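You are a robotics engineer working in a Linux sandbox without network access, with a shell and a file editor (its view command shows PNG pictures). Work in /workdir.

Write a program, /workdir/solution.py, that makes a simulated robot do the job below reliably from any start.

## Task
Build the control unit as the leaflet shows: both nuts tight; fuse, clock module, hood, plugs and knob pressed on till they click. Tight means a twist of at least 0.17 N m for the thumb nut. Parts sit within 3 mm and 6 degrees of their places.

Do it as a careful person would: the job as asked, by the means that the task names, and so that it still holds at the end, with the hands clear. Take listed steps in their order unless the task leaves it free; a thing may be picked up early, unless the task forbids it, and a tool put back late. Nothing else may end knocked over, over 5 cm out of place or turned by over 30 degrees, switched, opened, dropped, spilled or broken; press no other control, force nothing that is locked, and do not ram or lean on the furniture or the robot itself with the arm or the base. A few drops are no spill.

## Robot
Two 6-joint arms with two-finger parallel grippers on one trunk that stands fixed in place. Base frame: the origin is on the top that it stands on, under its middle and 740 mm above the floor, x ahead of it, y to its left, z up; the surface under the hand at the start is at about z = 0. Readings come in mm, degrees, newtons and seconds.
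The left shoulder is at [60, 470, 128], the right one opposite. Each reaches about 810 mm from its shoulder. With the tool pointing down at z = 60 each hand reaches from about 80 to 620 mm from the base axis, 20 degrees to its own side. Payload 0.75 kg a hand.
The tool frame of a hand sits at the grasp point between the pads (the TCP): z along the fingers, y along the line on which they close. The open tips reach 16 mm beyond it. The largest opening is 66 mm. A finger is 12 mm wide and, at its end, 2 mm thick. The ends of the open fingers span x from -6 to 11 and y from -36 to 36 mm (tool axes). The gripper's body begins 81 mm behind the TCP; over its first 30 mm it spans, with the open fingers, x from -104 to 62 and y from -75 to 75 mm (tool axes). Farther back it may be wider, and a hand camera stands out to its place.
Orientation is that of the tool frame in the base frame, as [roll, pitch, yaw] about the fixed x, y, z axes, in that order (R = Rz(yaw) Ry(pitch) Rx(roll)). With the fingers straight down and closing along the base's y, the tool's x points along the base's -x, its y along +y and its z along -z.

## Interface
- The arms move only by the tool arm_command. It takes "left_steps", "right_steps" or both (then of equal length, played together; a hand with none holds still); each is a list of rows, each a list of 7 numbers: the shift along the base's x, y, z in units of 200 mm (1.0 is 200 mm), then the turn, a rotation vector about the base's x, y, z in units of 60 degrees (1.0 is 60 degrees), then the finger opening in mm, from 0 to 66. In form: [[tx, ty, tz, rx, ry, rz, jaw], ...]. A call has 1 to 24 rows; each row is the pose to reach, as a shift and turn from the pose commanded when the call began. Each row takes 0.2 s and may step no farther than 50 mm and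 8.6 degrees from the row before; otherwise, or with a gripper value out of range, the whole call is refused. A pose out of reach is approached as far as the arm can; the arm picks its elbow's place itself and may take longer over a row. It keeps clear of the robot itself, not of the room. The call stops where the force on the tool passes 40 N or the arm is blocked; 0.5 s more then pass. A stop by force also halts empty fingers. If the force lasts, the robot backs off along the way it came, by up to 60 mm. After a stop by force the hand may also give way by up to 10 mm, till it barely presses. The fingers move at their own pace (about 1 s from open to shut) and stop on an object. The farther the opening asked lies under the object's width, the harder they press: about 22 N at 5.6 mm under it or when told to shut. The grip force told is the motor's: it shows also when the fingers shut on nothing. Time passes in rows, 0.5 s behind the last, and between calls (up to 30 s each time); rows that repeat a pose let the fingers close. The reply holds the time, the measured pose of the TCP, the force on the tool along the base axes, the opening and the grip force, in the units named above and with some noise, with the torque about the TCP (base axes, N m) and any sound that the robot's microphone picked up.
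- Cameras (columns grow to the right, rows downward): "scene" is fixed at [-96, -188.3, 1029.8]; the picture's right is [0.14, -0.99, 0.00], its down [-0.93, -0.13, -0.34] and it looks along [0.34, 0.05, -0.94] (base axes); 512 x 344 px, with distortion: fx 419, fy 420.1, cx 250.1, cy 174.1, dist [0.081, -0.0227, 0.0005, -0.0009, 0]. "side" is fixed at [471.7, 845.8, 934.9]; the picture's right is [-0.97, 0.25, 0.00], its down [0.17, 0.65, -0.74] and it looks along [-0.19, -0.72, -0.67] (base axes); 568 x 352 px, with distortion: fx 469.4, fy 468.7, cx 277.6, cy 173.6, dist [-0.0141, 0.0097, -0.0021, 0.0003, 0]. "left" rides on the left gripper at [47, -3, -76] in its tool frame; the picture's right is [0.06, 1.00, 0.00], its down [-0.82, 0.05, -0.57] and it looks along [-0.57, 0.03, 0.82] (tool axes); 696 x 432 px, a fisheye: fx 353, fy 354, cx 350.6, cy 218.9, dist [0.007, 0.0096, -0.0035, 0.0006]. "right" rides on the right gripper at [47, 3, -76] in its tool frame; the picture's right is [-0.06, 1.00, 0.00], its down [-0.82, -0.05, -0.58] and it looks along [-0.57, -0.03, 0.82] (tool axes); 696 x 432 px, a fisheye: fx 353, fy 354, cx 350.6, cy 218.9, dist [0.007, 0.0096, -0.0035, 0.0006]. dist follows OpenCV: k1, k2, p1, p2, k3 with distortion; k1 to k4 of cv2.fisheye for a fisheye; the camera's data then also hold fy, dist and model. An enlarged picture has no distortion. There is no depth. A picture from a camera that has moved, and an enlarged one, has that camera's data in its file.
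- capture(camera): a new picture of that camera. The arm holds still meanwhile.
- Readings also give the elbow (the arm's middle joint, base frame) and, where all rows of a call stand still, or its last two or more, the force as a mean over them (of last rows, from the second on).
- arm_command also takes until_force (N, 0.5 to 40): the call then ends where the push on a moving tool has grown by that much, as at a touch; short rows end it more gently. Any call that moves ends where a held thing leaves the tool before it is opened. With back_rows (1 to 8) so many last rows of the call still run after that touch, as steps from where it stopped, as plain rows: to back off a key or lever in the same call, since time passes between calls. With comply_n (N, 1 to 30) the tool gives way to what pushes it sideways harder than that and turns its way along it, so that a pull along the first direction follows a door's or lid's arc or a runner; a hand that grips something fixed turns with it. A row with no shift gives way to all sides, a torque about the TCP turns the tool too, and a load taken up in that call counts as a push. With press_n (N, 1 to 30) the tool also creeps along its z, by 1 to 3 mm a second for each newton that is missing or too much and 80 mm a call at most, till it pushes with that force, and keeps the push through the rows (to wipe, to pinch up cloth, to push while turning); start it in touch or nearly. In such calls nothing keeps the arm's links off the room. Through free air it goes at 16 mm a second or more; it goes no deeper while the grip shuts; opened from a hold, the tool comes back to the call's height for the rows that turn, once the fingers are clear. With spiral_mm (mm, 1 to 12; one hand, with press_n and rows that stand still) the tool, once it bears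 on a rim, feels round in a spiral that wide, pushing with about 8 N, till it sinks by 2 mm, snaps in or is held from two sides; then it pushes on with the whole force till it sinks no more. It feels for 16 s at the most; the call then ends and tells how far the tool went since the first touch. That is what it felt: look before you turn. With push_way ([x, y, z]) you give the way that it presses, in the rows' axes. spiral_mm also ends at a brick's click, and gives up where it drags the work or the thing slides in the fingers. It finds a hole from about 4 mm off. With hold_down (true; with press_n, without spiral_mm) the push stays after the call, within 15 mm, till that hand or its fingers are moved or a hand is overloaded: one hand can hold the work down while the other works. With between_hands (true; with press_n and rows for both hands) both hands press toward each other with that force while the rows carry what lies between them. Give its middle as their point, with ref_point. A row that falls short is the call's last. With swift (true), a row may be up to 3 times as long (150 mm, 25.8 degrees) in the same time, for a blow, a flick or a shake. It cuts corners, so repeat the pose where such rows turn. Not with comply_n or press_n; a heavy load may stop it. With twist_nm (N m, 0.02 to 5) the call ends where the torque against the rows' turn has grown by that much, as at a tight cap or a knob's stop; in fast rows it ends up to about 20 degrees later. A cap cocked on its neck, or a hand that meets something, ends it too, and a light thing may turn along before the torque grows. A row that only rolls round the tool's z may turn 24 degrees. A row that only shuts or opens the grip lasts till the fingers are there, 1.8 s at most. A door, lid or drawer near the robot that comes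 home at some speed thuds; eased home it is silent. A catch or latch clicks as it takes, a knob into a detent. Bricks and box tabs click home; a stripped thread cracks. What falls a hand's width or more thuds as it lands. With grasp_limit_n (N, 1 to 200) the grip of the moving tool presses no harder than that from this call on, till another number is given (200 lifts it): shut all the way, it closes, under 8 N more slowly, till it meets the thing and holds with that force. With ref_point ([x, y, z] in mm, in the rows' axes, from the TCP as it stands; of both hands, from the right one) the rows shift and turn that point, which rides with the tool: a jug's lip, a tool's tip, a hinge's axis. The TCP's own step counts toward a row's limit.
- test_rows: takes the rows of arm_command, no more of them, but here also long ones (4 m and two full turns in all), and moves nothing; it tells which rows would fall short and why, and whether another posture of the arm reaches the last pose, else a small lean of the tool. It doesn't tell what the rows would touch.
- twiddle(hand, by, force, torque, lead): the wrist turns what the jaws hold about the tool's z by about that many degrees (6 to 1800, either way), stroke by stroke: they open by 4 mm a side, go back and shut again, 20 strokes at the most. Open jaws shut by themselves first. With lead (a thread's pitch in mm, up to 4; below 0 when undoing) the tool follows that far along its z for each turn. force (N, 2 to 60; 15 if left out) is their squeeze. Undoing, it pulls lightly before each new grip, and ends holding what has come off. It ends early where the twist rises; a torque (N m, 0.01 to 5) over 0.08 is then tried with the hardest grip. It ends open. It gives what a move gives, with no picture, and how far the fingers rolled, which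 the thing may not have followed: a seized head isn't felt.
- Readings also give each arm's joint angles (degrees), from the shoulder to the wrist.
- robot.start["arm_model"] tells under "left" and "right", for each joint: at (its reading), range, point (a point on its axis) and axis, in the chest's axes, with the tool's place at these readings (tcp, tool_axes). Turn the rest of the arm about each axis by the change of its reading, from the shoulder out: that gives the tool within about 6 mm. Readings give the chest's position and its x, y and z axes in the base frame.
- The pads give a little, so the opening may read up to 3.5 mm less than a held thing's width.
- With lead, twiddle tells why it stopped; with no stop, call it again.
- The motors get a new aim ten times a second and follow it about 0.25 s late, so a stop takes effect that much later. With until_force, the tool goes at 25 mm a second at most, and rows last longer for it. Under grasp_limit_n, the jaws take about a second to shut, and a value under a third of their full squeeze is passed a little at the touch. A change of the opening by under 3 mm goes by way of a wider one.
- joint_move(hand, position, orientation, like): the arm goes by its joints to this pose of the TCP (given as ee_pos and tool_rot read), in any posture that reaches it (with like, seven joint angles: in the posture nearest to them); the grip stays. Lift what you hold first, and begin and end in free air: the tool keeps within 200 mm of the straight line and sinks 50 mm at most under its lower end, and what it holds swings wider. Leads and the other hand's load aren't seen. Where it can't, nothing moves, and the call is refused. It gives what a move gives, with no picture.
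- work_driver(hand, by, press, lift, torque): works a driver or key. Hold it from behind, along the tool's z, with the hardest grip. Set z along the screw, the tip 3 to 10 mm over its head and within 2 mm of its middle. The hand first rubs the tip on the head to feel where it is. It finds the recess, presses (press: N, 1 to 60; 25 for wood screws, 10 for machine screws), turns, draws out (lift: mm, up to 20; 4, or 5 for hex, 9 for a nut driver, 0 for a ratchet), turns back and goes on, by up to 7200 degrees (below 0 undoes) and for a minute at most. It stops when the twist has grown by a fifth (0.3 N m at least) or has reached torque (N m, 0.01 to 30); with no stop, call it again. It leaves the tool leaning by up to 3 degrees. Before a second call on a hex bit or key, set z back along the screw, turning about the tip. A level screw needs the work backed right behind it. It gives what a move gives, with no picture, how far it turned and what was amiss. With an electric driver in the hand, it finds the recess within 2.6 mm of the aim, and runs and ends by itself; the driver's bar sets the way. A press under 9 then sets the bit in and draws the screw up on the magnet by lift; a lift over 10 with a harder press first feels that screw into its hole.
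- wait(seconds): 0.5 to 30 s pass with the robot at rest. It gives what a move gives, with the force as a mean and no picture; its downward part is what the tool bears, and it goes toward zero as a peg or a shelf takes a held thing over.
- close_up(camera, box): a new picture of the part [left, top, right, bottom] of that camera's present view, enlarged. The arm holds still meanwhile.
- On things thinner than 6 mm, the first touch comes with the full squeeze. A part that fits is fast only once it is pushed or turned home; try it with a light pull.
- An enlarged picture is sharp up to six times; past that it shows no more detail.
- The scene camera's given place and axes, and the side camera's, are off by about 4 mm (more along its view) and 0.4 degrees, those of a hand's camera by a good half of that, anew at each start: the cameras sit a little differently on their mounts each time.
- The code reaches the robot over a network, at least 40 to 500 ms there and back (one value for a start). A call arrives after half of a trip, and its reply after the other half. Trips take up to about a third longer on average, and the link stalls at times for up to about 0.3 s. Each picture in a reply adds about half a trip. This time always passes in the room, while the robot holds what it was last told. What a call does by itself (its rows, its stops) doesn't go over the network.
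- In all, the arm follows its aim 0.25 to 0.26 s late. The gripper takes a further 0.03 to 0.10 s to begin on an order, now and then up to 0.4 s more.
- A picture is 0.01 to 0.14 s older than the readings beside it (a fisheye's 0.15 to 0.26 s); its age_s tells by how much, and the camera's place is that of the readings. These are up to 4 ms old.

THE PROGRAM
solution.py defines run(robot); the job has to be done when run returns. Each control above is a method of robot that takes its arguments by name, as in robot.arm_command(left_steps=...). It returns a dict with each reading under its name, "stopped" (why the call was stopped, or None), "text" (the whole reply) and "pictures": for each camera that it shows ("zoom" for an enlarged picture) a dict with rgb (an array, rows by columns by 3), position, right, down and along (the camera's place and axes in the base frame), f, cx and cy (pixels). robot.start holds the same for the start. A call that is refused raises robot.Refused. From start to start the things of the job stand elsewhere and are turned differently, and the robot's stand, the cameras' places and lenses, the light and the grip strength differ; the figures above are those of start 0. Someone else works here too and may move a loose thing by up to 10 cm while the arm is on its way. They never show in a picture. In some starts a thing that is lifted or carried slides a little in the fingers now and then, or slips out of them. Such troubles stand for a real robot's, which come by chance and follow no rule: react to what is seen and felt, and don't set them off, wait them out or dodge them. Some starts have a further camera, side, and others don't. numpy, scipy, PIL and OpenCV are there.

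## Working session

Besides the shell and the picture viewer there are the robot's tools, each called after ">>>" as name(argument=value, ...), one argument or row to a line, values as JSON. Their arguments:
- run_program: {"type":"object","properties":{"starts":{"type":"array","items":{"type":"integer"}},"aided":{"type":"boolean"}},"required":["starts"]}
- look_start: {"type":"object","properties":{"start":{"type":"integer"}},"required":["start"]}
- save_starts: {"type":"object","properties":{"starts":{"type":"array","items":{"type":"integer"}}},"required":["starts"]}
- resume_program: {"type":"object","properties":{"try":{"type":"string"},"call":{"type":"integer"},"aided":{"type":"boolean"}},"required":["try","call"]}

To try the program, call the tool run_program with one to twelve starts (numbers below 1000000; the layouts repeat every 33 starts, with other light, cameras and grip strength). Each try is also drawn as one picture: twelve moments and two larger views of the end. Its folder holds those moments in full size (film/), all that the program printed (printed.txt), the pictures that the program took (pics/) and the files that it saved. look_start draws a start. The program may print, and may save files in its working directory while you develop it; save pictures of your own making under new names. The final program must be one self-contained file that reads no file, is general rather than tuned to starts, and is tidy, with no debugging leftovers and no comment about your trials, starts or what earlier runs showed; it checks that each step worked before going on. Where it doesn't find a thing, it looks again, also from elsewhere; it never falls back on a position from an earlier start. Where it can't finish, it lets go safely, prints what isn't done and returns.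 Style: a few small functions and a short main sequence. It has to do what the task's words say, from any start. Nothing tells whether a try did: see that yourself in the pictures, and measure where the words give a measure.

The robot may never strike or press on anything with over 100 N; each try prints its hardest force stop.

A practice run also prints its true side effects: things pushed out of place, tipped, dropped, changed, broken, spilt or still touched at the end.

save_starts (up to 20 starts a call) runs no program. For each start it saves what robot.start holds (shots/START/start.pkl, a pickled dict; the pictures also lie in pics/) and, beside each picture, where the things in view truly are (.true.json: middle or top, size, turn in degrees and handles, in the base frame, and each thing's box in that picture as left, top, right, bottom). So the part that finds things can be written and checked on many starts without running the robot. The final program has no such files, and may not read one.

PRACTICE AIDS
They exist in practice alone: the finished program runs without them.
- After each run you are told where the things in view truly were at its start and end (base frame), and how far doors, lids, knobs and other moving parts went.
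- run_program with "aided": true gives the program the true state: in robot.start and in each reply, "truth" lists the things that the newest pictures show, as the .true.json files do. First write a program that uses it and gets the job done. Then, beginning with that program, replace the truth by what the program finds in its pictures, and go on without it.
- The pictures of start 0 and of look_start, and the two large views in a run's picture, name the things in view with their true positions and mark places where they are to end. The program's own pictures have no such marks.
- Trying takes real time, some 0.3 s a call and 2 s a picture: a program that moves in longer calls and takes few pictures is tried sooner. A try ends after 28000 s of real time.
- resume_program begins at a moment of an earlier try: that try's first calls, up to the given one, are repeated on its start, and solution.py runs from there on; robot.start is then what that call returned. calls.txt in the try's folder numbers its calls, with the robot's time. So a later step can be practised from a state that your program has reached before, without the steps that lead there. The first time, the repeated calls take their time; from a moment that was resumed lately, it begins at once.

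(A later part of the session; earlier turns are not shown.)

```bash
cd /workdir && cat src/e_fitting.py src/e_search.py src/g_calibration.py
```

```text
# ---------------------------------------------------------------- fitting a shape to pictures

def likeness(tones, colours):
    """From 0 to 1, how well the tones agree with the colours, given by their numbers."""
    hue, saturation, value = np.moveaxis(cv2.cvtColor(tones, cv2.COLOR_RGB2HSV), -1, 0)
    middle, spread, dull, vivid, dim, bright = np.moveaxis(np.float32(list(COLOURS.values()))[colours], -1, 0)
    margins = [(spread - abs(wrap(hue - middle))) / 8, (saturation - dull) / 0.12, (vivid - saturation) / 0.12,
               (value - dim) / 0.3, (bright - value) / 0.4]
    return np.clip(0.5 + np.min(margins, axis=0), 0, 1)


def seen(thing, spots, view, cover, limit=700):
    """Those of the thing's spots that the view shows, and where they are."""
    spots = thing.shape.in_sight(spots, thing.own(view.eye), limit)
    points = apply(thing.pose, spots.points)
    free = view.shows(points)
    for other in [*view.cover, *cover]:
        if other is not thing:
            free[free] = ~other.hides(points[free], view.eye)
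    return spots[free], points[free]


def outward(thing, spots, eye):
    """For spots on edges, the direction across the edge and across the line of sight, away from their block."""
    across = unit(np.cross(spots.along, thing.own(eye) - spots.points))
    side = np.sign((across * thing.shape.normals[spots.faces].sum(1)).sum(1) + 1e-9)
    return across * side[:, None] @ thing.pose[:3, :3].T


def edge_offsets(view, spots, points, across, reach):
    """Looks across each edge for steps of colour: their offsets in mm, their strengths, and the width of a step."""
    start = view.pixels(points)
    way = view.pixels(points + 0.1 * across) * 10 - start * 10
    scale = np.median(np.linalg.norm(way, axis=1))
    step = max(reach / 12, 0.6 / scale)
    offsets = step * np.arange(-int(reach / step) - 4, int(reach / step) + 5)
    tones = view.tones(start[:, None] + offsets[:, None] * way[:, None], 0.8 * step * scale)
    shades = np.log(tones + 0.15)
    change = np.linalg.norm(shades[:, 2:] - shades[:, :-2], axis=2)
    before, peak, after = change[:, 1:-3], change[:, 2:-2], change[:, 3:-1]
    exact = offsets[3:-3] + step * 0.5 * (before - after) / np.minimum(before + after - 2 * peak, -1e-6)
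    own = likeness(np.ascontiguousarray(tones[:, :-6]), spots.colours[:, None])
    strength = ((peak > before) & (peak >= after)) * peak ** 2 / (peak ** 2 + 0.12 ** 2) * (0.4 + 0.6 * own)
    return np.clip(exact, -99, 99), strength, step


def fit(things, views, reach, cover=(), spread=(10, 10, 10, 15, 15, 15), axes=np.eye(4)):
    """The things, moved as one so that their edges meet those in the views, from up to reach mm away.

    The spread tells how far they may be off, in the given axes. All views but the last may be a little off too.
    """
    pivot, moved = shift(*things[0].centre), things
    frame = np.kron(np.eye(2), axes[:3, :3])
    trust = np.diag(np.full(6 + 2 * len(views), 0.5 ** -2))
    trust[:6, :6], trust[-2:, -2:] = frame @ np.diag(np.array(spread, float) ** -2) @ frame.T, 1e4 * np.eye(2)
    state = np.zeros(len(trust))
    for span in np.geomspace(reach, 0.8, 2 + int(np.log2(reach))):
        rows = []
        for (i, view), thing in itertools.product(enumerate(views), moved):
            spots, points = seen(thing, thing.shape.edges, view, [*cover, *moved])
            if len(points) >= 8:
                across, slope = outward(thing, spots, view.eye), np.zeros((len(points), len(state)))
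                slope[:, :6] = np.c_[across, np.radians(np.cross(points - moved[0].centre, across))]
                slope[:, 6 + 2 * i:8 + 2 * i] = across @ view.pose[:3, :2]
                slack = view.pose[:3, :2] @ state[6 + 2 * i:8 + 2 * i]
                offset, strength, step = edge_offsets(view, spots, points + slack, across, span)
                padding = ((0, 0), (0, 30 - offset.shape[1]))
                rows.append((slope, np.pad(offset, padding), np.pad(strength, padding), np.full(len(points), step)))
        if rows:
            state += agreeing_step(*map(np.concatenate, zip(*rows)), span, trust, state)
            moved = [thing.at(nudged(pivot, state[:6]) @ inverse(pivot) @ thing.pose) for thing in things]
    return moved


def agreeing_step(slope, offsets, strengths, steps, span, trust, state):
    """The step on which most edges agree, each choosing the nearest strong one of its offsets."""
    move, rows = np.zeros(len(state)), np.arange(len(slope))
    for width in np.geomspace(0.6 * span, 0.2 * span, 6):
        width = np.maximum(width, steps)
        appeal = strengths * np.exp(-0.5 * ((offsets - (slope @ move)[:, None]) / width[:, None]) ** 2)
        best = appeal.argmax(1)
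        weight = appeal[rows, best] / (3 * width) ** 2
        move = np.linalg.solve(slope.T @ (slope * weight[:, None]) + trust,
                               slope.T @ (weight * offsets[rows, best]) - trust @ state)
    return move


def agreement(thing, views, cover=()):
    """From 0 to 1, how well the views bear out the thing's edges and colours."""
    edges, colours = [np.zeros(5)], [np.zeros(5)]
    for view in views:
        spots, points = seen(thing, thing.shape.edges, view, cover)
        if len(points) >= 8:
            offsets, strengths, step = edge_offsets(view, spots, points, outward(thing, spots, view.eye), 1.5)
            edges.append((strengths * np.exp(-0.5 * (offsets / max(0.5, 1.2 * step)) ** 2)).max(1))
        spots, points = seen(thing, thing.shape.faces, view, cover, 400)
        if len(points) >= 8:
            colours.append(likeness(view.tones(view.pixels(points)[None], 1), spots.colours)[0][spots.colours > 0])
    return np.concatenate(edges).mean() * np.concatenate(colours).mean()


# ---------------------------------------------------------------- searching for a shape

MAP_STEP = 2
MAP = np.stack(np.meshgrid(np.arange(-20, 680, MAP_STEP), np.arange(-680, 440, MAP_STEP), [0.0], indexing='ij'), -1)[:, :, 0]
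ROUND = ('spacer', 'nut', 'knob')


def footprint(corners):
    """The cells of the map under the corners' outline."""
    outline = cv2.convexHull(np.int32(np.rint((corners[:, :2] - MAP[0, 0, :2]) / MAP_STEP)[:, ::-1]))
    return cv2.fillConvexPoly(np.zeros(MAP.shape[:2], np.uint8), outline, 1) > 0


def median(values, size):
    return cv2.medianBlur(np.uint8(np.clip(100 * values, 10, 255)), size) / np.float32(100)


def from_above(views, surface, cover=()):
    """A map of what lies at the points of the surface, from the steepest views of each, with the light evened out."""
    total, weights = 0, 1e-9
    coarse = surface[2::5, 2::5]
    for view in views:
        hidden = np.any([thing.hides(coarse.reshape(-1, 3), view.eye) for thing in [*view.cover, *cover]], axis=0)
        free = cv2.erode(np.float32(view.shows(coarse) & ~hidden.reshape(coarse.shape[:2])), None)
        weight = cv2.resize(free * np.float32(unit(view.eye - coarse)[..., 2].clip(0, 1) ** 10), MAP.shape[1::-1])[..., None]
        total, weights = total + weight * view.tones(view.pixels(surface), 1), weights + weight
    tones = np.where(weights > 1e-4, total / weights, 1).astype(np.float32)
    return tones / cv2.resize(median(tones[2::5, 2::5, 1], 33), MAP.shape[1::-1])[..., None]


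def signs(kind, tones):
    """From 0 to 1, how much each cell of a map looks like the thing."""
    if kind == 'spacer':
        return np.clip(3 * np.log(tones.min(2) / np.maximum(median(tones.min(2), 25), 0.95) + 1e-3), 0, 1)
    if kind == 'nut':
        return np.clip(2 * np.log(np.minimum(median(tones.max(2), 25), 1.05) / (tones.max(2) + 1e-3)), 0, 1)
    return likeness(tones, list(COLOURS).index('pale' if kind == 'hood' else SHAPES[kind].blocks[0][0]))


def patches(kind, maps, allowed):
    """Places and headings where a map shows a patch like the thing's first block, the likeliest first."""
    shape = SHAPES[kind]
    half = np.full(2, 0.45 * np.sort(shape.size)[1]) if shape.small else np.ptp(shape.blocks[0][1], axis=0)[:2] / 2
    reach = int((np.hypot(*half) + 16) / MAP_STEP)
    cells = MAP_STEP * np.stack(np.mgrid[-reach:reach + 1, -reach:reach + 1], -1)
    score, best = np.zeros((2, *allowed.shape))
    for likely in [np.float32(np.where(allowed, signs(kind, tones), 0.2)) for tones in maps]:
        for heading in [0] if shape.small else range(0, 180, 4):
            outside = np.linalg.norm(cells, axis=2) - half[0] if shape.small else (abs(cells @ turn(Z * heading)[:2, :2]) - half).max(2)
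            inner, ring = outside < 0, (outside > 6) & (outside < 12)
            match = cv2.filter2D(likely, -1, np.float32(inner / inner.sum() - ring / ring.sum()))
            score, best = np.maximum(match, score), np.where(match > score, heading, best)
    peaks = np.argwhere((score == cv2.dilate(score, np.ones((11, 11) if shape.small else (25, 25)))) & (score > 0.1) & (allowed | (not shape.small)))
    return [(MAP[i, j], best[i, j]) for i, j in sorted(peaks, key=lambda p: -score[tuple(p)])]


def attitudes(kind, heading=0, thorough=False):
    """The ways in which the thing may lie."""
    if not SHAPES[kind].small:
        leans = itertools.product((-20, -10, 0, 10, 20), (-9, 0, 9)) if 'board' in kind else [(0, 0)]
        return [turn(Z * (heading + back)) @ turn([roll, pitch, 0]) for roll, pitch in leans for back in (0, 180)]
    if kind in ROUND:
        tilts = range(0, 91 if kind == 'spacer' else 181, 18) if thorough or kind != 'spacer' else (0, 90)
        return [turn(Z * way) @ turn(X * tilt) for tilt in tilts
                for way in np.linspace(0, 360, int(18 * np.sin(np.radians(tilt))) + 1, endpoint=False)]
    rests = [(0, 0, 0), (90, 0, 0), (0, 90, 0), (180, 0, 0)]
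    if thorough:
        rests += [turn_ for tilt in (30, 60, 120) for turn_ in [(tilt, 0, 0), (0, tilt, 0)]] + [rotvec(turn(Y * lean) @ turn(X * 90)) for lean in (-35, 35)]
    return [turn(Z * way) @ turn(np.array(rest, float)) for rest in rests for way in range(0, 180 if rest[0] in (0, 180) and not rest[1] else 360, 15)]


class Cutout:
    """A square of a view around a place, with maps of its edges in six directions and of the shape's colours."""
    HALF = 52

    def __init__(self, view, place, scale, colours):
        self.view, self.place, self.scale, self.eye = view, place, scale, view.eye
        self.along = unit(place - self.eye)
        right = unit(np.cross(view.pose[:3, 1], self.along))
        self.axes = np.array([right, np.cross(self.along, right)])
        pixels = view.pixels(place + scale * np.stack(np.mgrid[-self.HALF:self.HALF, -self.HALF:self.HALF], -1) @ self.axes)
        tones = view.tones(pixels, 0.5 * np.linalg.norm(pixels[self.HALF, self.HALF] - pixels[self.HALF, self.HALF + 1]))
        slopes = np.gradient(np.log(tones + 0.15), axis=(0, 1))
        edges = [np.linalg.norm(np.cos(a) * slopes[0] + np.sin(a) * slopes[1], axis=2) for a in np.arange(6) * np.pi / 6]
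        edges = [e ** 4 / (np.max(edges, axis=0) ** 2 + 1e-6) / (np.max(edges, axis=0) ** 2 + 0.08 ** 2) for e in edges]
        self.edges = np.array([cv2.blur(cv2.dilate(np.float32(e), None), (2, 2)) for e in edges])
        self.colours = np.array([cv2.blur(likeness(tones, c), (3, 3)) if c in colours else tones[..., 0] for c in range(len(COLOURS))])

    def read(self, maps, layers, points, shifts):
        """For each shift of the points, the sum of what the maps hold under them."""
        rays = points - self.eye
        cells = (rays * ((self.place - self.eye) @ self.along / (rays @ self.along))[:, None]) @ self.axes.T / self.scale + self.HALF
        strides = [2 * self.HALF, 1]
        index = (np.rint(cells) @ strides + layers * maps[0].size).astype(int)
        return maps.take(index + (np.rint(shifts @ self.axes.T / self.scale) @ strides).astype(int)[:, None], mode='clip').sum(1)


def credit(thing, views, cover, relief):
    """The agreement, less for a small part that would hang in the air or be sunk in something."""
    points = apply(thing.pose, thing.shape.edges.points)
    clearance = (points[:, 2] - relief.heights[relief.cells(points)]).min() * thing.shape.small
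    return agreement(thing, views, cover) * (0.7 + 0.3 * np.exp(-(clearance / 3.5) ** 2))


def search(kind, views, place, turns, cover, relief, keep=4):
    """Tries the thing at the turns, around a place and a little above it; gives the best credit and the thing there."""
    shape = SHAPES[kind]
    scale = max(0.65, shape.radius / 36)
    anchor = shape.centre if shape.small else shape.blocks[0][2].mean(0)
    steps, heights = 2.5 * scale * np.arange(-3, 4), np.arange(0, 17, 2) if shape.small or 'board' in kind else [0]
    shifts = np.array(list(itertools.product(steps, steps, heights)))
    cutouts = [Cutout(view, place + Z * (shape.size[2] / 2 + np.mean(heights)), scale, set(shape.faces.colours)) for view in views]
    tried = []
    for turned in turns:
        pose = shift(*place) @ turned @ shift(*-anchor)
        pose = raised(pose, place[2] - apply(pose, shape.corners)[:, 2].min())
        sums, counts = np.zeros((2, len(shifts))), np.full((2, 1), 5)
        for cutout in cutouts:
            eye = apply(inverse(pose), cutout.eye)
            edges, faces = shape.in_sight(shape.edges, eye, 90), shape.in_sight(shape.faces, eye, 70)
            faces = faces[faces.colours > 0]
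            way = edges.along @ pose[:3, :3].T @ cutout.axes.T
            layers = np.rint(np.arctan2(way[:, 0], -way[:, 1]) * 6 / np.pi) % 6
            sums += [cutout.read(cutout.edges, layers, apply(pose, edges.points), shifts),
                     cutout.read(cutout.colours, faces.colours, apply(pose, faces.points), shifts)]
            counts += [[len(edges.points)], [len(faces.points)]]
        score = (sums / counts).prod(0)
        tried.append((score.max(), shift(*shifts[score.argmax()]) @ pose))
    poses = [pose for _, pose in sorted(tried, key=lambda pair: -pair[0])]
    upright = [pose for pose in poses[keep:] if pose[2, 2] > 0.999][:1]
    things = [fit([Thing(shape, pose, kind)], views, 4 * scale, cover)[0] for pose in poses[:keep] + upright]
    return max(((credit(thing, views, cover, relief), thing) for thing in things), key=lambda pair: pair[0])


def best_views(views, place, count=5):
    """Near and steep views that show the place, from differing sides."""
    def worth(view):
        sight = unit(view.eye - place)
        novelty = min([angle(sight, other.eye - place) for other in chosen] + [25])
        return novelty * sight[2] / np.linalg.norm(view.eye - place)

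    around = place + 12 * np.array([X, Y, -X, -Y])
    chosen, views = [], [view for view in views if view.shows(around).all() and not view.cover[0].hides(around, view.eye).any()]
    while views and len(chosen) < count:
        chosen.insert(0, max(views, key=worth))
        views.remove(chosen[0])
    return chosen


def open_ground(kind, things):
    """The cells of the map where such a thing may lie. Only a coloured thing is told from the marks on the furniture."""
    taken = (MAP[..., 0] > 600) | (MAP[..., 1] > 340) | (MAP[..., 1] < -SIDE_LIMIT)
    for thing in things:
        blocks = thing.shape.blocks
        if thing.kind in FURNITURE:
            blocks = blocks[1:] * (kind in ROUND and thing.kind != 'rack') if SHAPES[kind].small else blocks * (thing.kind != 'rack')
        for _, low, high in blocks:
            taken |= footprint(apply(thing.pose, np.vstack([low, high])))
    return cv2.dilate(np.uint8(taken), np.ones((3, 3))) == 0


# ---------------------------------------------------------------- calibration

# Joint offsets, the camera's shift and turn on its mount, the shoulder's shift.
ERROR_SPREAD = np.array([0.7, 0.4, 0.4, 3, 3, 3, 2.5, 2.5, 2.5, 0.25, 0.25, 0.25, 2, 2, 1.5])


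def features(view, mask):
    grey = cv2.cvtColor(view.rgb, cv2.COLOR_RGB2GRAY)
    keys, marks = cv2.SIFT_create(contrastThreshold=0.02, enable_precise_upscale=True).detectAndCompute(grey, mask)
    small = [i for i, key in enumerate(keys) if key.size < 12]
    return view.rays([keys[i].pt for i in small]), unit(np.sqrt(marks[small]))


def matches(first, second):
    likeness = first[1] @ second[1].T
    best, top = likeness.argmax(1), np.partition(likeness, -2, axis=1)[:, -2:]
    sure = (1 - top[:, 1] < 0.5 * (1 - top[:, 0])) & (likeness.argmax(0)[best] == np.arange(len(best)))
    return first[0][sure], second[0][best[sure]]


def clear_mask(views):
    """The pixels that the black fingers leave free."""
    brightest = np.max([view.rgb.max(2) for view in views], axis=0)
    free = cv2.GaussianBlur(brightest, (0, 0), 1.5) > 0.5 * np.median(brightest[:120])
    return cv2.erode(free.astype(np.uint8), np.ones((7, 7)))


def calibrate(arms, views):
    """Finds the joints' offsets and the cameras' mounts at which the rays to the same features meet; gives where they do."""
    masks = {arm: clear_mask([view for view in views if view.arm is arm]) for arm in arms}
    found = [features(view, masks[view.arm]) for view in views]
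    pairs = [(i, j, *matches(found[i], found[j])) for i, j in itertools.combinations(range(len(views)), 2)]
    pairs = [pair for pair in pairs if len(pair[2]) >= 8]

    def cameras(errors):
        return [view.arm.camera(view.reading, errors.reshape(len(arms), -1)[arms.index(view.arm)]) for view in views]

    def sights(errors):
        poses = cameras(errors)
        a = np.vstack([rays @ poses[i][:3, :3].T for i, _, rays, _ in pairs])
        b = np.vstack([rays @ poses[j][:3, :3].T for _, j, _, rays in pairs])
        eyes = np.repeat([[poses[i][:3, 3], poses[j][:3, 3]] for i, j, _, _ in pairs], [len(p[2]) for p in pairs], axis=0)
        return a, b, eyes[:, 0], eyes[:, 1] - eyes[:, 0]

    def misses(errors):
        a, b, _, t = sights(errors)
        across = np.cross(a, t)
        return 353 * (across * b).sum(1) / np.sqrt((across ** 2).sum(1) + (np.cross(b, t) ** 2).sum(1))

    spread = np.tile(ERROR_SPREAD, len(arms))
    errors = np.zeros(len(spread))
    for round_ in range(16):
        scale, miss = max(0.3, 25 * 0.67 ** round_), misses(errors)
        if round_ % 3 == 0:
            slope = np.array([(misses(errors + 1e-3 * d) - miss) / 1e-3 for d in np.eye(len(errors))]).T
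        weight = 1 / (1 + (miss / scale) ** 2) ** 2 / (2 * scale) ** 2
        errors -= np.linalg.solve(slope.T @ (slope * weight[:, None]) + np.diag(spread ** -2.0),
                                  slope.T @ (weight * miss) + errors / spread ** 2)
    if np.mean(abs(miss) < 1) < 0.3:
        raise Trouble('the pictures do not agree on where the arms are')
    for arm, own in zip(arms, errors.reshape(len(arms), -1)):
        arm.errors = own
    for view, pose in zip(views, cameras(errors)):
        view.pose, view.mask = pose, masks[view.arm]
        view.cover = [view.cover[0].at(view.arm.truly(view.reading, view.arm.errors))]
    print('calibration', errors.round(2).reshape(len(arms), -1), (abs(miss) < 0.6).sum(), len(miss))  #DBG
    a, b, eye, t = sights(errors)
    normal = np.cross(a, b)
    depth = (np.cross(t, b) * normal).sum(1) / (normal ** 2).sum(1)
    return (eye + depth[:, None] * a)[(abs(miss) < 0.7) & (np.linalg.norm(normal, axis=1) > 0.15) & (depth > 0)]


def bench_grey(views):
    """The colour that the bench has in these views."""
    grid, colours = MAP[35:235:4, 90:490:4].reshape(-1, 3), []
    for view in views:
        columns, rows = view.pixels(grid[view.shows(grid) & (unit(view.eye - grid)[:, 2] > 0.62)]).astype(int).T
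        colours.append(view.rgb[rows, columns][view.mask[rows, columns] > 0])
    return np.median(np.vstack(colours), axis=0)
```

```bash
cd /workdir && cat src/h_survey.py src/i_planning.py src/j_bench.py
```

```text
# ---------------------------------------------------------------- survey

PARKED = {'left': (300, 380, 230, -20, 0, 0), 'right': (300, -380, 230, 20, 0, 0)}
SURVEY = {
    'left': [(310, 220, 240, 80, 35, -20), (320, 110, 260, 50, 35, -10), (220, 60, 250, 0, 30, -20), (340, 110, 240, -50, 5, 10),
             (310, 180, 260, -90, 25, 10), (380, 50, 260, 170, 35, 0), (280, 20, 250, 165, 25, 10), (250, 200, 210, -150, 25, 0),
             (380, 280, 220, -60, 10, 0)],
    'right': [(320, -330, 250, 60, 20, 0), (350, -370, 250, 150, 35, 0), (240, -270, 260, -170, 35, 0), (290, -50, 260, -170, 35, -10),
              (300, -50, 230, -40, 30, -10), (240, -300, 240, 20, 30, 10), (180, -280, 260, 10, 20, -15), (300, -460, 260, -140, 35, 10),
              (400, -380, 240, -120, 30, 10)],
}
# The heights at which a kind is looked for, and at how many places.
SOUGHT = {'hood': ([70], 5), 'rack': ([8], 3), 'fuse': ([5], 2), 'nut': ([13], 5), 'spacer': ([13, 22], 10)}


def park(arm):
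    arm.swing(tool_pose(PARKED[arm.side][:3], *PARKED[arm.side][3:]))


def survey(arms):
    """Pictures of the whole bench from both hands."""
    views = []
    for arm in arms:
        park(arm)
    for arm in arms:
        for station in SURVEY[arm.side]:
            arm.swing(tool_pose(station[:3], *station[3:]), jaw=66)
            arm.call('wait', seconds=0.5)
            views.append(arm.snapshot())
        park(arm)
    return views


def leaflets(points):
    """The two sheets that lean back behind the work, side by side, from the features seen on them."""
    points = points[(points[:, 0] > 460) & (points[:, 2] > 32)]
    tall = np.sort(points[points[:, 2] > 85, 1])
    between = tall[2:-2][np.diff(tall[2:-2]).argmax():][:2].mean()
    for side in (-1, 1):
        x, y, z = points[side * (points[:, 1] - between) > 0].T
        feet = np.c_[x - z * np.tan(np.radians(30)), y, 0 * z]
        poses = [shift(*foot) @ turn(Z * heading) for foot in feet[::len(feet) // 30 + 1] for heading in range(-15, 16)]
        pose = max(poses, key=lambda pose: (abs(apply(inverse(pose), feet)[:, 0]) < 3).sum())
        across, along, _ = apply(inverse(pose), feet).T
        yield Thing(SHAPES['leaflet'], pose @ shift(0, side * (np.sort(side * along[abs(across) < 3])[1] + 200), 0), 'leaflet')


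def candidates(kinds, views, known, floor):
    """The credit and the thing at each of the likeliest places for one of these kinds."""
    relief, tall = Relief(known, floor), [thing for thing in known if thing.shape.size[2] > 75]
    furniture = Relief([thing for thing in known if thing.kind in FURNITURE], floor)
    surface = MAP + Z * np.minimum(furniture.heights[furniture.cells(MAP.reshape(-1, 3))], floor + 14).reshape(*MAP.shape[:2], 1)
    for sought in set(kinds) - {'knob'} | ({'nut', 'spacer'} if 'knob' in kinds else set()):
        heights, count = SOUGHT.get(sought, ([13], 2))
        maps = [from_above(views, (surface if SHAPES[sought].small else MAP + Z * floor) + Z * height, tall) for height in heights]
        for place, heading in patches(sought, maps, open_ground(sought, known))[:count]:
            near = best_views(views, place + Z * (floor + heights[0]))
            for kind in set(kinds) & {sought, 'knob' * (sought in ROUND)} if len(near) > 1 else []:
                yield search(kind, near, place + Z * floor, attitudes(kind, heading), known, relief)


def take_stock(views, wanted, known, floor):
    """Finds things of the wanted kinds among the known ones: the large one by one, then the small, the surest first."""
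    found, wanted = [], list(wanted)
    for kinds in [[kind] for kind in wanted if not SHAPES[kind].small] + [[kind for kind in wanted if SHAPES[kind].small]]:
        for score, thing in sorted(candidates(kinds, views, known + found, floor), key=lambda pair: -pair[0]):
            apart = all(np.linalg.norm(thing.centre - other.centre) > 12 for other in known + found)
            thing.dbg = (score, apart and score > 0.15 and thing.kind in wanted); take_stock.__dict__.setdefault('found', []).append((score, thing))  #DBG
            if apart and score > 0.15 and thing.kind in wanted:
                found.append(thing)
                wanted.remove(thing.kind)
    return found


# ---------------------------------------------------------------- planning a move

# Where a part may be pinched: the point, the direction of closing (none for any diameter) and the width.
GRIPS = {
    'supply board': [((-32, 3, 10), X, 23.7), ((-32, 3, 10), Y, 21.8)],
    'logic board': [((38, 6, 9.5), X, 15.8), ((38, 6, 9.5), Y, 18.4)],
    'display board': [((-15, 1.6, 12), Y, 37.9)],
    'hood': [((0, 0, 64), Y, 58)],
    'spacer': [((0, 0, 14), None, 14), ((0, 0, 11), Z, 22)],
    'nut': [((0, 0, 10), None, 23.8)],
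    'knob': [((0, 0, 9), None, 21.7), ((0, 0, 8), Z, 16)],
    'fuse': [((0, 0, 15), X, 18.7), ((0, 0, 15), Y, 4.8)],
    'clock module': [((0, 0, 14), Y, 13.5), ((0, 0, 14), X, 23.4)],
    'green plug': [((0, 0, 19.5), Y, 12.6), ((0, 0, 19.5), X, 23.6)],
    'orange plug': [((0, 0, 19.5), Y, 12.6), ((0, 0, 19.5), X, 18.5)],
}
PAD = np.array([3.4, 0, 10.5])  # in the tool's axes; the pad reaches 5 mm farther to the tip and to each side
TILTS = (0, 12, 25, 35, 45, 55, 70, 90, 110, 125, 135, 145, 160, 180)
STEEPEST, TRAVEL_HEIGHT = 57, 120


@dataclass
class Grasp:
    """The tool's pose in the axes of the thing that it holds."""
    arm: Arm
    pose: np.ndarray
    width: float
    opening: float
    cost: float


class Relief:
    """How high things stand on the bench, mm by mm."""
    CORNER, SIZE = np.array([-200, -800]), (1000, 1650)

    def __init__(self, things, floor):
        self.heights = np.full(self.SIZE, floor, np.float32)
        self.heights[:, abs(np.arange(self.SIZE[1]) + self.CORNER[1]) > SIDE_LIMIT] = 999
        for corner, tops in [thing.relief for thing in things]:
            i, j = corner - self.CORNER
            part = self.heights[i:i + tops.shape[0], j:j + tops.shape[1]]
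            np.maximum(part, tops, out=part)
        self.widened = functools.cache(lambda spare, heights=self.heights: cv2.dilate(heights, np.ones((2 * spare + 1,) * 2)))

    def cells(self, points):
        return tuple(np.clip(np.rint(points[:, :2] - self.CORNER), 0, np.array(self.SIZE) - 1).astype(int).T)

    def clears(self, points, spare):
        """Whether the points can come straight down to where they are, with so many mm to spare on all sides."""
        return (points[:, 2] - self.widened(max(spare, 0))[self.cells(points)]).min() > min(spare, 0)


def spins(kind):
    """The turns after which a part looks the same."""
    ends = [np.eye(4), shift(0, 0, 22) @ turn(Y * 180)] if kind == 'spacer' else [np.eye(4)]
    step = 15 if kind in ROUND else 180 if SHAPES[kind].small else 360
    return np.array([turn(Z * spin) @ end for spin in range(0, 360, step) for end in ends])


def lean(tools):
    """How awkwardly the tool leans."""
    tilt = angle(tools[..., :3, 2], -Z)
    return np.where(tilt < STEEPEST, tilt / 15 + 12 * abs(tools[..., 2, 1]), np.inf)


def strain(arm, tools, start):
    """A cost for running the joints near their ends, and far from the angles at the start."""
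    q = arm.angles(tools)
    margin = np.minimum(reach_margin(arm, q), reach_margin(arm, arm.angles(raised(tools, 40))))
    return np.where(margin > 3, 12 / np.maximum(margin, 3) + abs(q - start).max(-1) / 150, np.inf)


@functools.cache
def pinches(kind):
    """Poses of the tool, in the part's axes, that pinch it, and the widths."""
    tilts = [tilt for tilt in range(-179, 181) if abs(tilt) in TILTS[:None if SHAPES[kind].small else 3]]
    found = []
    for point, closing, width in GRIPS[kind]:
        across = [turn(Z * spin)[:3, 1] for spin in range(0, 360, 15)] if closing is None else [closing, -closing]
        for way, tilt in itertools.product(across, tilts):
            found.append((shift(*point) @ align(Y, way) @ turn(Y * tilt) @ DOWN @ shift(*-PAD), width))
    return tuple(map(np.array, zip(*found)))


def grasps(thing, arms, relief, spare):
    """The ways to pick the thing up with so much room to spare, the handiest first."""
    poses, widths = pinches(thing.kind)
    up, floor, found = thing.pose[2, :3], thing.corners[:, 2].min(), []
    tools = thing.pose @ turn(Z * np.degrees(np.arctan2(up[1], up[0])) * (thing.kind in ROUND)) @ poses
    costs = lean(tools) + np.array([strain(arm, tools, arm.wanted) for arm in arms])
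    for i in np.flatnonzero((costs.min(0) < np.inf) & (abs(tools[:, 2, 1]) < 0.6)):
        for margin, extra in itertools.product((12, 7), (0, 2, 4)):
            opening = min(widths[i] + margin, 66)
            points = apply(tools[i], hand_points(opening, widths[i]))
            lift = max(floor + 0.6 - points[:, 2].min(), 0) + extra
            if lift * abs(tools[i, 2, :3]).max() < 4.5 and relief.clears(points + Z * lift, spare):
                pose = inverse(thing.pose) @ raised(tools[i], lift)
                found += [Grasp(arm, pose, widths[i], opening, cost + extra / 3 + 9 / margin)
                          for arm, cost in zip(arms, costs[:, i]) if cost < np.inf]
                break
    return sorted(found, key=lambda grasp: grasp.cost)


def moves(thing, options, relief, spare):
    """The grasps and poses to leave the thing at that the hand has room for, the cheapest first.

    Each option is a grasp with a stack of poses and their costs.
    """
    rated = []
    for grasp, poses, costs in options:
        tools = poses @ grasp.pose
        costs = costs + grasp.cost + 1.5 * lean(tools) + strain(grasp.arm, tools, grasp.arm.angles(thing.pose @ grasp.pose))
        rated += [(cost, grasp, pose) for cost, pose in zip(costs, poses) if cost < np.inf]
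    for _, grasp, pose in sorted(rated, key=lambda option: option[0])[:3000]:
        if relief.clears(apply(pose @ grasp.pose, hand_points(grasp.width + 6, grasp.width)), spare):
            yield grasp, pose


def turns_left(kind, up):
    """How many quarter turns a part that rests with this direction up still needs."""
    tilt = angle(up, Z)
    return round((abs(tilt - 90) if kind == 'fuse' else min(tilt, 180 - tilt) if kind == 'spacer' else tilt) / 90)


def settings_down(thing, ways, spots):
    """Ways to lay the thing on a free spot, the more upright the better."""
    for grasp in ways:
        side = np.cross(grasp.pose[:3, 1], Z)
        ups = [Y, -Y] if thing.kind == 'fuse' else [Z, -Z, side, -side] if thing.shape.small else [Z]
        for up in ups if abs(grasp.pose[2, 1]) < 0.5 else [-grasp.pose[:3, 2]]:
            if angle(up, -grasp.pose[:3, 2]) < STEEPEST:
                rest = align(up, Z) @ shift(*-thing.shape.centre)
                poses = turn(np.arange(0, 360, 30)[:, None] * Z) @ raised(rest, -thing.at(rest).corners[:, 2].min())
                yield from ((grasp, shift(*spot) @ poses, 20 * turns_left(thing.kind, up) + i / 3) for i, spot in enumerate(spots))


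# ---------------------------------------------------------------- the bench

class Bench:
    """The arms and what is known of the things. The unit is the base with all that has been put on it."""

    def __init__(self, robot):
        self.arms = [Arm(robot, side) for side in ('left', 'right')]
        stands = [disc('any', *arm.shoulder[:2], *size) for arm in self.arms for size in [(236, 0, 25), (150, 0, 200)]]
        self.fixed = [Thing(Solid([block]), np.eye(4)) for block in [*stands, disc('any', 0, 0, 112, 0, 400)]]
        self.furniture, self.loose, self.unit = [], [], [Thing(SHAPES['base'], np.eye(4), 'base')]
        self.floor, self.busy = 0, None

    def things(self, but=None):
        return [thing for thing in self.fixed + self.furniture + self.loose + self.unit if thing is not but]

    def relief(self, but=None):
        return Relief(self.things(but), self.floor)

    def survey(self, parts):
        """Looks over the whole bench for the furniture, the unit and these parts."""
        self.make_way()
        views = survey(self.arms)
        if self.arms[0].grey is None:
            self.fixed += leaflets(calibrate(self.arms, views))
            for arm in self.arms:
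                arm.grey = bench_grey([view for view in views if view.arm is arm])
        dump_views(views)  #DBG
        self.furniture = take_stock(views, ['tray', 'foam'], self.fixed, self.floor)
        top = [thing for thing in self.unit if not thing.shape.small][-1]
        found = take_stock(views, [top.kind], self.fixed + self.furniture, self.floor + top.pose[2, 3] - self.unit[0].pose[2, 3])
        if not found:
            raise Trouble('the unit is not to be seen')
        self.unit = [thing.at(found[0].pose @ inverse(top.pose) @ thing.pose) for thing in self.unit]
        self.floor = self.unit[0].pose[2, 3]
        found = take_stock(views, sorted(parts, key=lambda kind: kind != 'hood') + ['rack'], self.fixed + self.furniture + self.unit, self.floor)
        self.furniture += [thing for thing in found if thing.kind == 'rack']
        self.loose = [thing for thing in found if thing.kind != 'rack']
        log('survey', self.floor, *['%s:%.2f' % (t.kind[:4], t.dbg[0]) for t in self.furniture + self.loose])  #DBG

    def free_spots(self, thing, relief, count=5):
        """Open places that both arms reach, apart from each other."""
        grid = np.stack(np.meshgrid(np.arange(100, 420, 10), np.arange(-200, 120, 10), [self.floor]), -1).reshape(-1, 3)
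        clear = cv2.distanceTransform(np.uint8(relief.heights < self.floor + 1), cv2.DIST_L2, 5)[relief.cells(grid)] - thing.shape.radius
        reach = np.max([np.linalg.norm(grid - arm.shoulder, axis=1) for arm in self.arms], axis=0)
        worth = np.where(clear > 8, np.minimum(clear, 45) - np.maximum(reach - 500, 0) / 4, -np.inf)
        spots = []
        while len(spots) < count and worth.max() > -np.inf:
            spots.append(grid[worth.argmax()])
            worth[np.linalg.norm(grid - spots[-1], axis=1) < 50] = -np.inf
        return spots

    def mounting(self, thing, goal, relief, spare):
        options = [(grasp, goal @ spins(thing.kind), 0) for grasp in grasps(thing, self.arms, relief, spare)]
        return next(moves(thing, options, relief, min(spare, 1)), None)

    def plan(self, thing, goal):
        """A grasp, the pose to take the thing to, and whether that is the goal or only a spot to grasp it anew."""
        relief, left = self.relief(thing), turns_left(thing.kind, thing.pose[2, :3])
        for spare in (2, 0, -3):
            move = self.mounting(thing, goal, relief, spare)
            if move:
                return *move, True
            options = settings_down(thing, grasps(thing, self.arms, relief, spare)[:60], self.free_spots(thing, relief))
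            for grasp, pose in itertools.islice(moves(thing, options, relief, 3), 12):
                after = turns_left(thing.kind, pose[2, :3])
                if after < left or after == left > 0 and np.linalg.norm(thing.at(pose).centre - thing.centre) > 30 or (
                        self.mounting(thing.at(pose), goal, relief, 2)):
                    return grasp, pose, False
        raise Trouble(f'there is no way to grasp the {thing.kind}')

    def make_way(self, arm=None):
        """Parks the arm that was last at work, unless it is this one."""
        if self.busy not in (arm, None):
            lift(self.busy)
            park(self.busy)
        self.busy = arm

    def go(self, arm, pose, jaw=None):
        """Up, across and down to the pose."""
        self.make_way(arm)
        lift(arm)
        arm.swing(perch(arm, pose), jaw)
        if not np.allclose(perch(arm, pose), pose):
            arm.slide(pose)

    def look(self, arm, points, tool=None, jaw=None):
        """Enlarged pictures of the points from two sides, with the hand turned about as the given tool."""
        middle, size, views = (points.min(0) + points.max(0)) / 2, np.ptp(points, axis=0).max(), []
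        height = max(TRAVEL_HEIGHT + 18, points[:, 2].max() + 0.5 * size)
        start = arm.wanted if tool is None else arm.angles(tool)
        for side in (45, -45):
            poses = np.array([tool_pose([*middle[:2], height], heading, pitch) @ shift(10, side, 0)
                              for heading in range(0, 360, 15) for pitch in (0, -12, 12)])
            self.go(arm, handiest(arm, poses, start), jaw)
            views.append(arm.close_up(points, 1.2 + 25 / size))
        return views

    def examine(self, thing, grasp):
        """Finds a loose part again from close by."""
        views = self.look(grasp.arm, thing.corners, thing.pose @ grasp.pose, grasp.opening)
        cover, relief = self.things(thing), self.relief(thing)
        fitted, = fit([thing], views, 8, cover)
        found = [(credit(fitted, views, cover, relief), fitted)]
        if thing.shape.small:
            place = np.r_[fitted.centre[:2], max(self.floor, fitted.corners[:, 2].min() - 8)]
            found.append(search(thing.kind, views, place, attitudes(thing.kind, thorough=True), cover, relief))
        score, fitted = max(found, key=lambda pair: pair[0])
        fitted, = fit([fitted], views, 2, cover)
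        log('examine', grasp.arm.side, gap(thing.pose, fitted.pose), 'tilt', angle(fitted.pose[:3, 2], Z), *[q for q, _ in found], pic=(views[1], [fitted]))  #DBG
        if score < 0.22:
            raise Trouble(f'the {thing.kind} is not where it was')
        self.loose[self.loose.index(thing)] = fitted
        return fitted


def handiest(arm, poses, start):
    q = arm.angles(poses)
    return poses[np.argmin(lean(poses) + np.maximum(8 - reach_margin(arm, q), 0) + abs(q - start).max(1) / 40)]


def perch(arm, tool):
    """The pose above the given one from which the hand, and what it holds, can swing over everything."""
    outward = np.cross(Z, unit((tool[:3, 3] - arm.shoulder) * [1, 1, 0]))
    corners = np.vstack([hand(66, 66).corners] + ([arm.held.corners] if arm.held else []))
    poses = [nudged(tool, np.r_[0, 0, 0, tilt * outward]) for tilt in (0, 10, -10, 20, -20, 30)]
    poses = np.array([raised(pose, max(TRAVEL_HEIGHT - apply(pose, corners)[:, 2].min(), 0)) for pose in poses])
    return poses[np.argmax(np.minimum(reach_margin(arm, arm.angles(poses)), 2))]


def lift(arm):
    if strides(arm.pose, perch(arm, arm.pose), STRIDE) > 0.2:
        arm.slide(perch(arm, arm.pose))
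```

```bash
cd /workdir && cat dev/D.py dev/S.py dev/ed.py dev/mont.py
```

```text
"""dev helpers"""
import pickle,json,glob,time
from S import *
def pack(v,**kw):
    d={k:x for k,x in v.__dict__.items() if k in('pose','focal','centre','dist','reading','jaw','mask')}
    d['png']=cv2.imencode('.png',v.rgb)[1]; d['side']=v.arm.side if hasattr(v,'arm') else None; d.update(kw); return d
def unpack(d):
    v=View.__new__(View); v.__dict__.update(d); v.rgb=cv2.imdecode(d['png'],1); v.blurred={}; return v
def load(f): return [unpack(d) for d in pickle.load(open(f,'rb'))]
def dump(vs,f): pickle.dump(vs,open(f,'wb'))
def truth_of(start):
    th={}
    for f in sorted(glob.glob(f'/workdir/shots/{start%33}/pics/*.true.json')):
        for t in json.load(open(f))['things']: th[(t['name'],tuple(t['centre']))]=t
    return list(th.values())
import os
def start_no(): return int(os.getcwd().split('start')[-1].split('_')[0])
def quick_arms(robot):
    arms=[Arm(robot,s) for s in ('left','right')]
    for a,e in zip(arms,pickle.load(open(f'/workdir/data/errors{start_no()}.pkl','rb'))): a.errors=e
    sv=load(f'/workdir/data/survey{start_no()}.pkl'); dress(sv,sv)
    for a in arms: a.grey=[v.arm.grey for v in sv if v.side==a.side][0]
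    return arms

class FakeArm: pass
def dress(vs,survey):
    """gives loaded views their arm's grey and fingers"""
    G=np.stack(np.meshgrid(np.arange(450,50,-8.),np.arange(300,-500,-8.),[0],indexing='ij'),-1).reshape(-1,3)
    arms={}
    for side in ('left','right'):
        a=arms[side]=FakeArm(); a.side=side; px=[]
        for v in survey:
            if v.side!=side: continue
            uv=v.pixels(G[v.shows(G)&(unit(v.pose[:3,3]-G)[...,2]>0.62)]).astype(int); uv=uv[v.mask[uv[:,1],uv[:,0]]>0]; px.append(v.rgb[uv[:,1],uv[:,0]])
        a.grey=np.median(np.vstack(px),axis=0)
    for v in vs:
        v.arm=arms[v.side]; s=1 if v.side=='right' else -1
        M=shift(47,2.8*s,-75.8); M[:3,:3]=Rotation.from_matrix(np.array([[-.06*s,1,0],[-.82,-.05*s,-.575],[-.57,-.035*s,.82]]).T).as_matrix()
        v.cover=[Thing(Solid(hand(v.jaw+5,v.jaw-5).blocks[4:]),v.pose@inverse(M))]
    return vs
def kind_of(t):
    n=t['name']
    if 'plug' in n: return 'green plug' if t['size'][0]>22 else 'orange plug'
    return {'control unit base':'base','control unit hood':'hood','thumb nut':'nut','control knob':'knob','blade fuse':'fuse'}.get(n,n)
def overlay(v,items,gain=1.0):
    im=(np.clip(v.rgb/v.arm.grey*0.5*gain,0,1)**0.75*255).astype(np.uint8)[...,::-1].copy()
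    for t in items:
        sp,P=seen(t,t.shape.edges,v,items,5000)
        for p in v.pixels(P): cv2.circle(im,(int(p[0]*16),int(p[1]*16)),16,(255,0,255),-1,cv2.LINE_AA,4)
    return im
def true_things(s):
    return [Thing(SHAPES[k],T,k) for k,q,T,t in pickle.load(open(f'/workdir/data/true{s}.pkl','rb'))]
def save_ov(v,items,name): cv2.imwrite(name+'.jpg',overlay(v,items))
class FakeRobot:
    def __init__(s,n): s.start=pickle.load(open(f'/workdir/shots/{n}/start.pkl','rb'))
def quick_bench(robot,n=None):
    n=start_no() if n is None else n
    B=Bench(robot); sv=load(f'/workdir/data/survey{n}.pkl'); dress(sv,sv)
    for a,e in zip(B.arms,pickle.load(open(f'/workdir/data/errors{n}.pkl','rb'))):
        a.errors=e; a.grey=[v.arm.grey for v in sv if v.side==a.side][0]
    W=true_things(n); B.unit=[t for t in W if t.kind=='base']; B.loose=[t for t in W if t.kind!='base']; B.floor=B.unit[0].pose[2,3]; B.views=sv
    return B

class Counted:
    """counts the calls, for checkpoints"""
    def __init__(s,robot,n=0): s.robot,s.n,s.start,s.Refused=robot,n,robot.start,robot.Refused
    def __getattr__(s,name):
        def f(**kw): s.n+=1; return getattr(s.robot,name)(**kw)
        return f
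def checkpoint(B,tag):
    r=B.arms[0].robot; strip=lambda ts:[(t.kind or t.shape,t.pose) for t in ts]
    d=dict(n=r.n,arms=[{k:(v if k!='held' or v is None else strip([v])[0]) for k,v in a.__dict__.items() if k!='robot'} for a in B.arms],floor=B.floor,busy=B.busy and B.busy.side,**{k:strip(getattr(B,k)) for k in('fixed','furniture','loose','unit')})
    for a in d['arms']: a['reply']={k:v for k,v in a['reply'].items() if k!='pictures'}
    dump(d,'ck_%s.pkl'%tag); log('checkpoint',tag,'call',r.n,'clock',max(a.reply['clock'] for a in B.arms))
def restore(robot,f):
    d=pickle.load(open(f,'rb')); r=Counted(robot,d['n']) if robot else None; B=Bench.__new__(Bench); B.arms=[]
    th=lambda k,T:Thing(SHAPES[k],T,k) if isinstance(k,str) else Thing(k,T)
    for x in d['arms']:
        a=Arm.__new__(Arm); a.__dict__.update(x); a.robot=r; a.held=a.held and th(*a.held); B.arms.append(a)
    for k in('fixed','furniture','loose','unit'): setattr(B,k,[th(*x) for x in d[k]])
    B.floor=d['floor']; B.busy={a.side:a for a in B.arms}.get(d['busy']); return B
"""loads all source pieces into one namespace"""
import glob,os
os.environ.setdefault('OPENBLAS_NUM_THREADS','1')
for _f in sorted(glob.glob('/workdir/src/[a-z]_*.py')):
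    exec(compile(open(_f).read(),_f,'exec'),globals())
np.set_printoptions(precision=2,suppress=True,linewidth=200)
cv2.setNumThreads(1)
_pics=[0]
def log(*a,pic=None):
    import D
    if pic is not None:
        _pics[0]+=1; D.save_ov(pic[0],pic[1],'p%03d_%s'%(_pics[0],str(a[0]).replace(' ','_'))); a=a+('[p%d]'%_pics[0],)
    with open('log.txt','a') as f: print(*[('%.2f'%x if isinstance(x,(float,np.floating)) else x.round(1) if isinstance(x,np.ndarray) else x) for x in a],file=f)
def jlog(a):
    import pickle
    if hasattr(a,'dbg') and 'runs' in os.getcwd():
        with open('jlog.pkl','ab') as f: pickle.dump((a.side,a.reply['clock'],a.shoulder,*a.dbg,a.wanted,a.ways,joints(a.shoulder,a.reading),a.read('contact_force')),f)

def heard(a):
    for l in a.reply['text'].split('\n'):
        if 'heard' in l or l.startswith('stopped'): log('   **',l)
def dump_views(views):
    import D
    D.dump([D.pack(v) for v in views],'survey%d.pkl'%len(glob.glob('survey*.pkl')))
def sub(f,a,b,c=1):
    s=open(f).read(); assert a in s,(f,a); open(f,'w').write(s.replace(a,b) if c==0 else s.replace(a,b,c))
def between(f,a,b,new):
    s=open(f).read(); i=s.index(a); j=s.index(b,i) if b else len(s); open(f,'w').write(s[:i]+new+s[j:])
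import sys,cv2,numpy as np
def mont(ims,cols,out='/workdir/pics/m1.png',w=None,labels=None):
    ims=[cv2.imread(i) if isinstance(i,str) else i for i in ims]
    if w: ims=[cv2.resize(i,(w,int(round(w*i.shape[0]/i.shape[1]))),interpolation=cv2.INTER_AREA if i.shape[1]>w else cv2.INTER_CUBIC) for i in ims]
    H=max(i.shape[0] for i in ims);W=max(i.shape[1] for i in ims)
    ims=[np.pad(i,((0,H-i.shape[0]),(0,W-i.shape[1]),(0,0))) for i in ims]
    if labels:
        for i,l in zip(ims,labels): cv2.putText(i,str(l),(4,16),0,0.5,(0,0,0),3); cv2.putText(i,str(l),(4,16),0,0.5,(0,255,255),1)
    while len(ims)%cols: ims.append(np.zeros_like(ims[0]))
    cv2.imwrite(out,np.vstack([np.hstack(ims[i:i+cols]) for i in range(0,len(ims),cols)]))
if __name__=='__main__':
    cols=int(sys.argv[1]); w=int(sys.argv[2]); fs=sys.argv[3:]
    mont(fs,cols,w=w,labels=[f.split('/')[-1][:-4] for f in fs])
```

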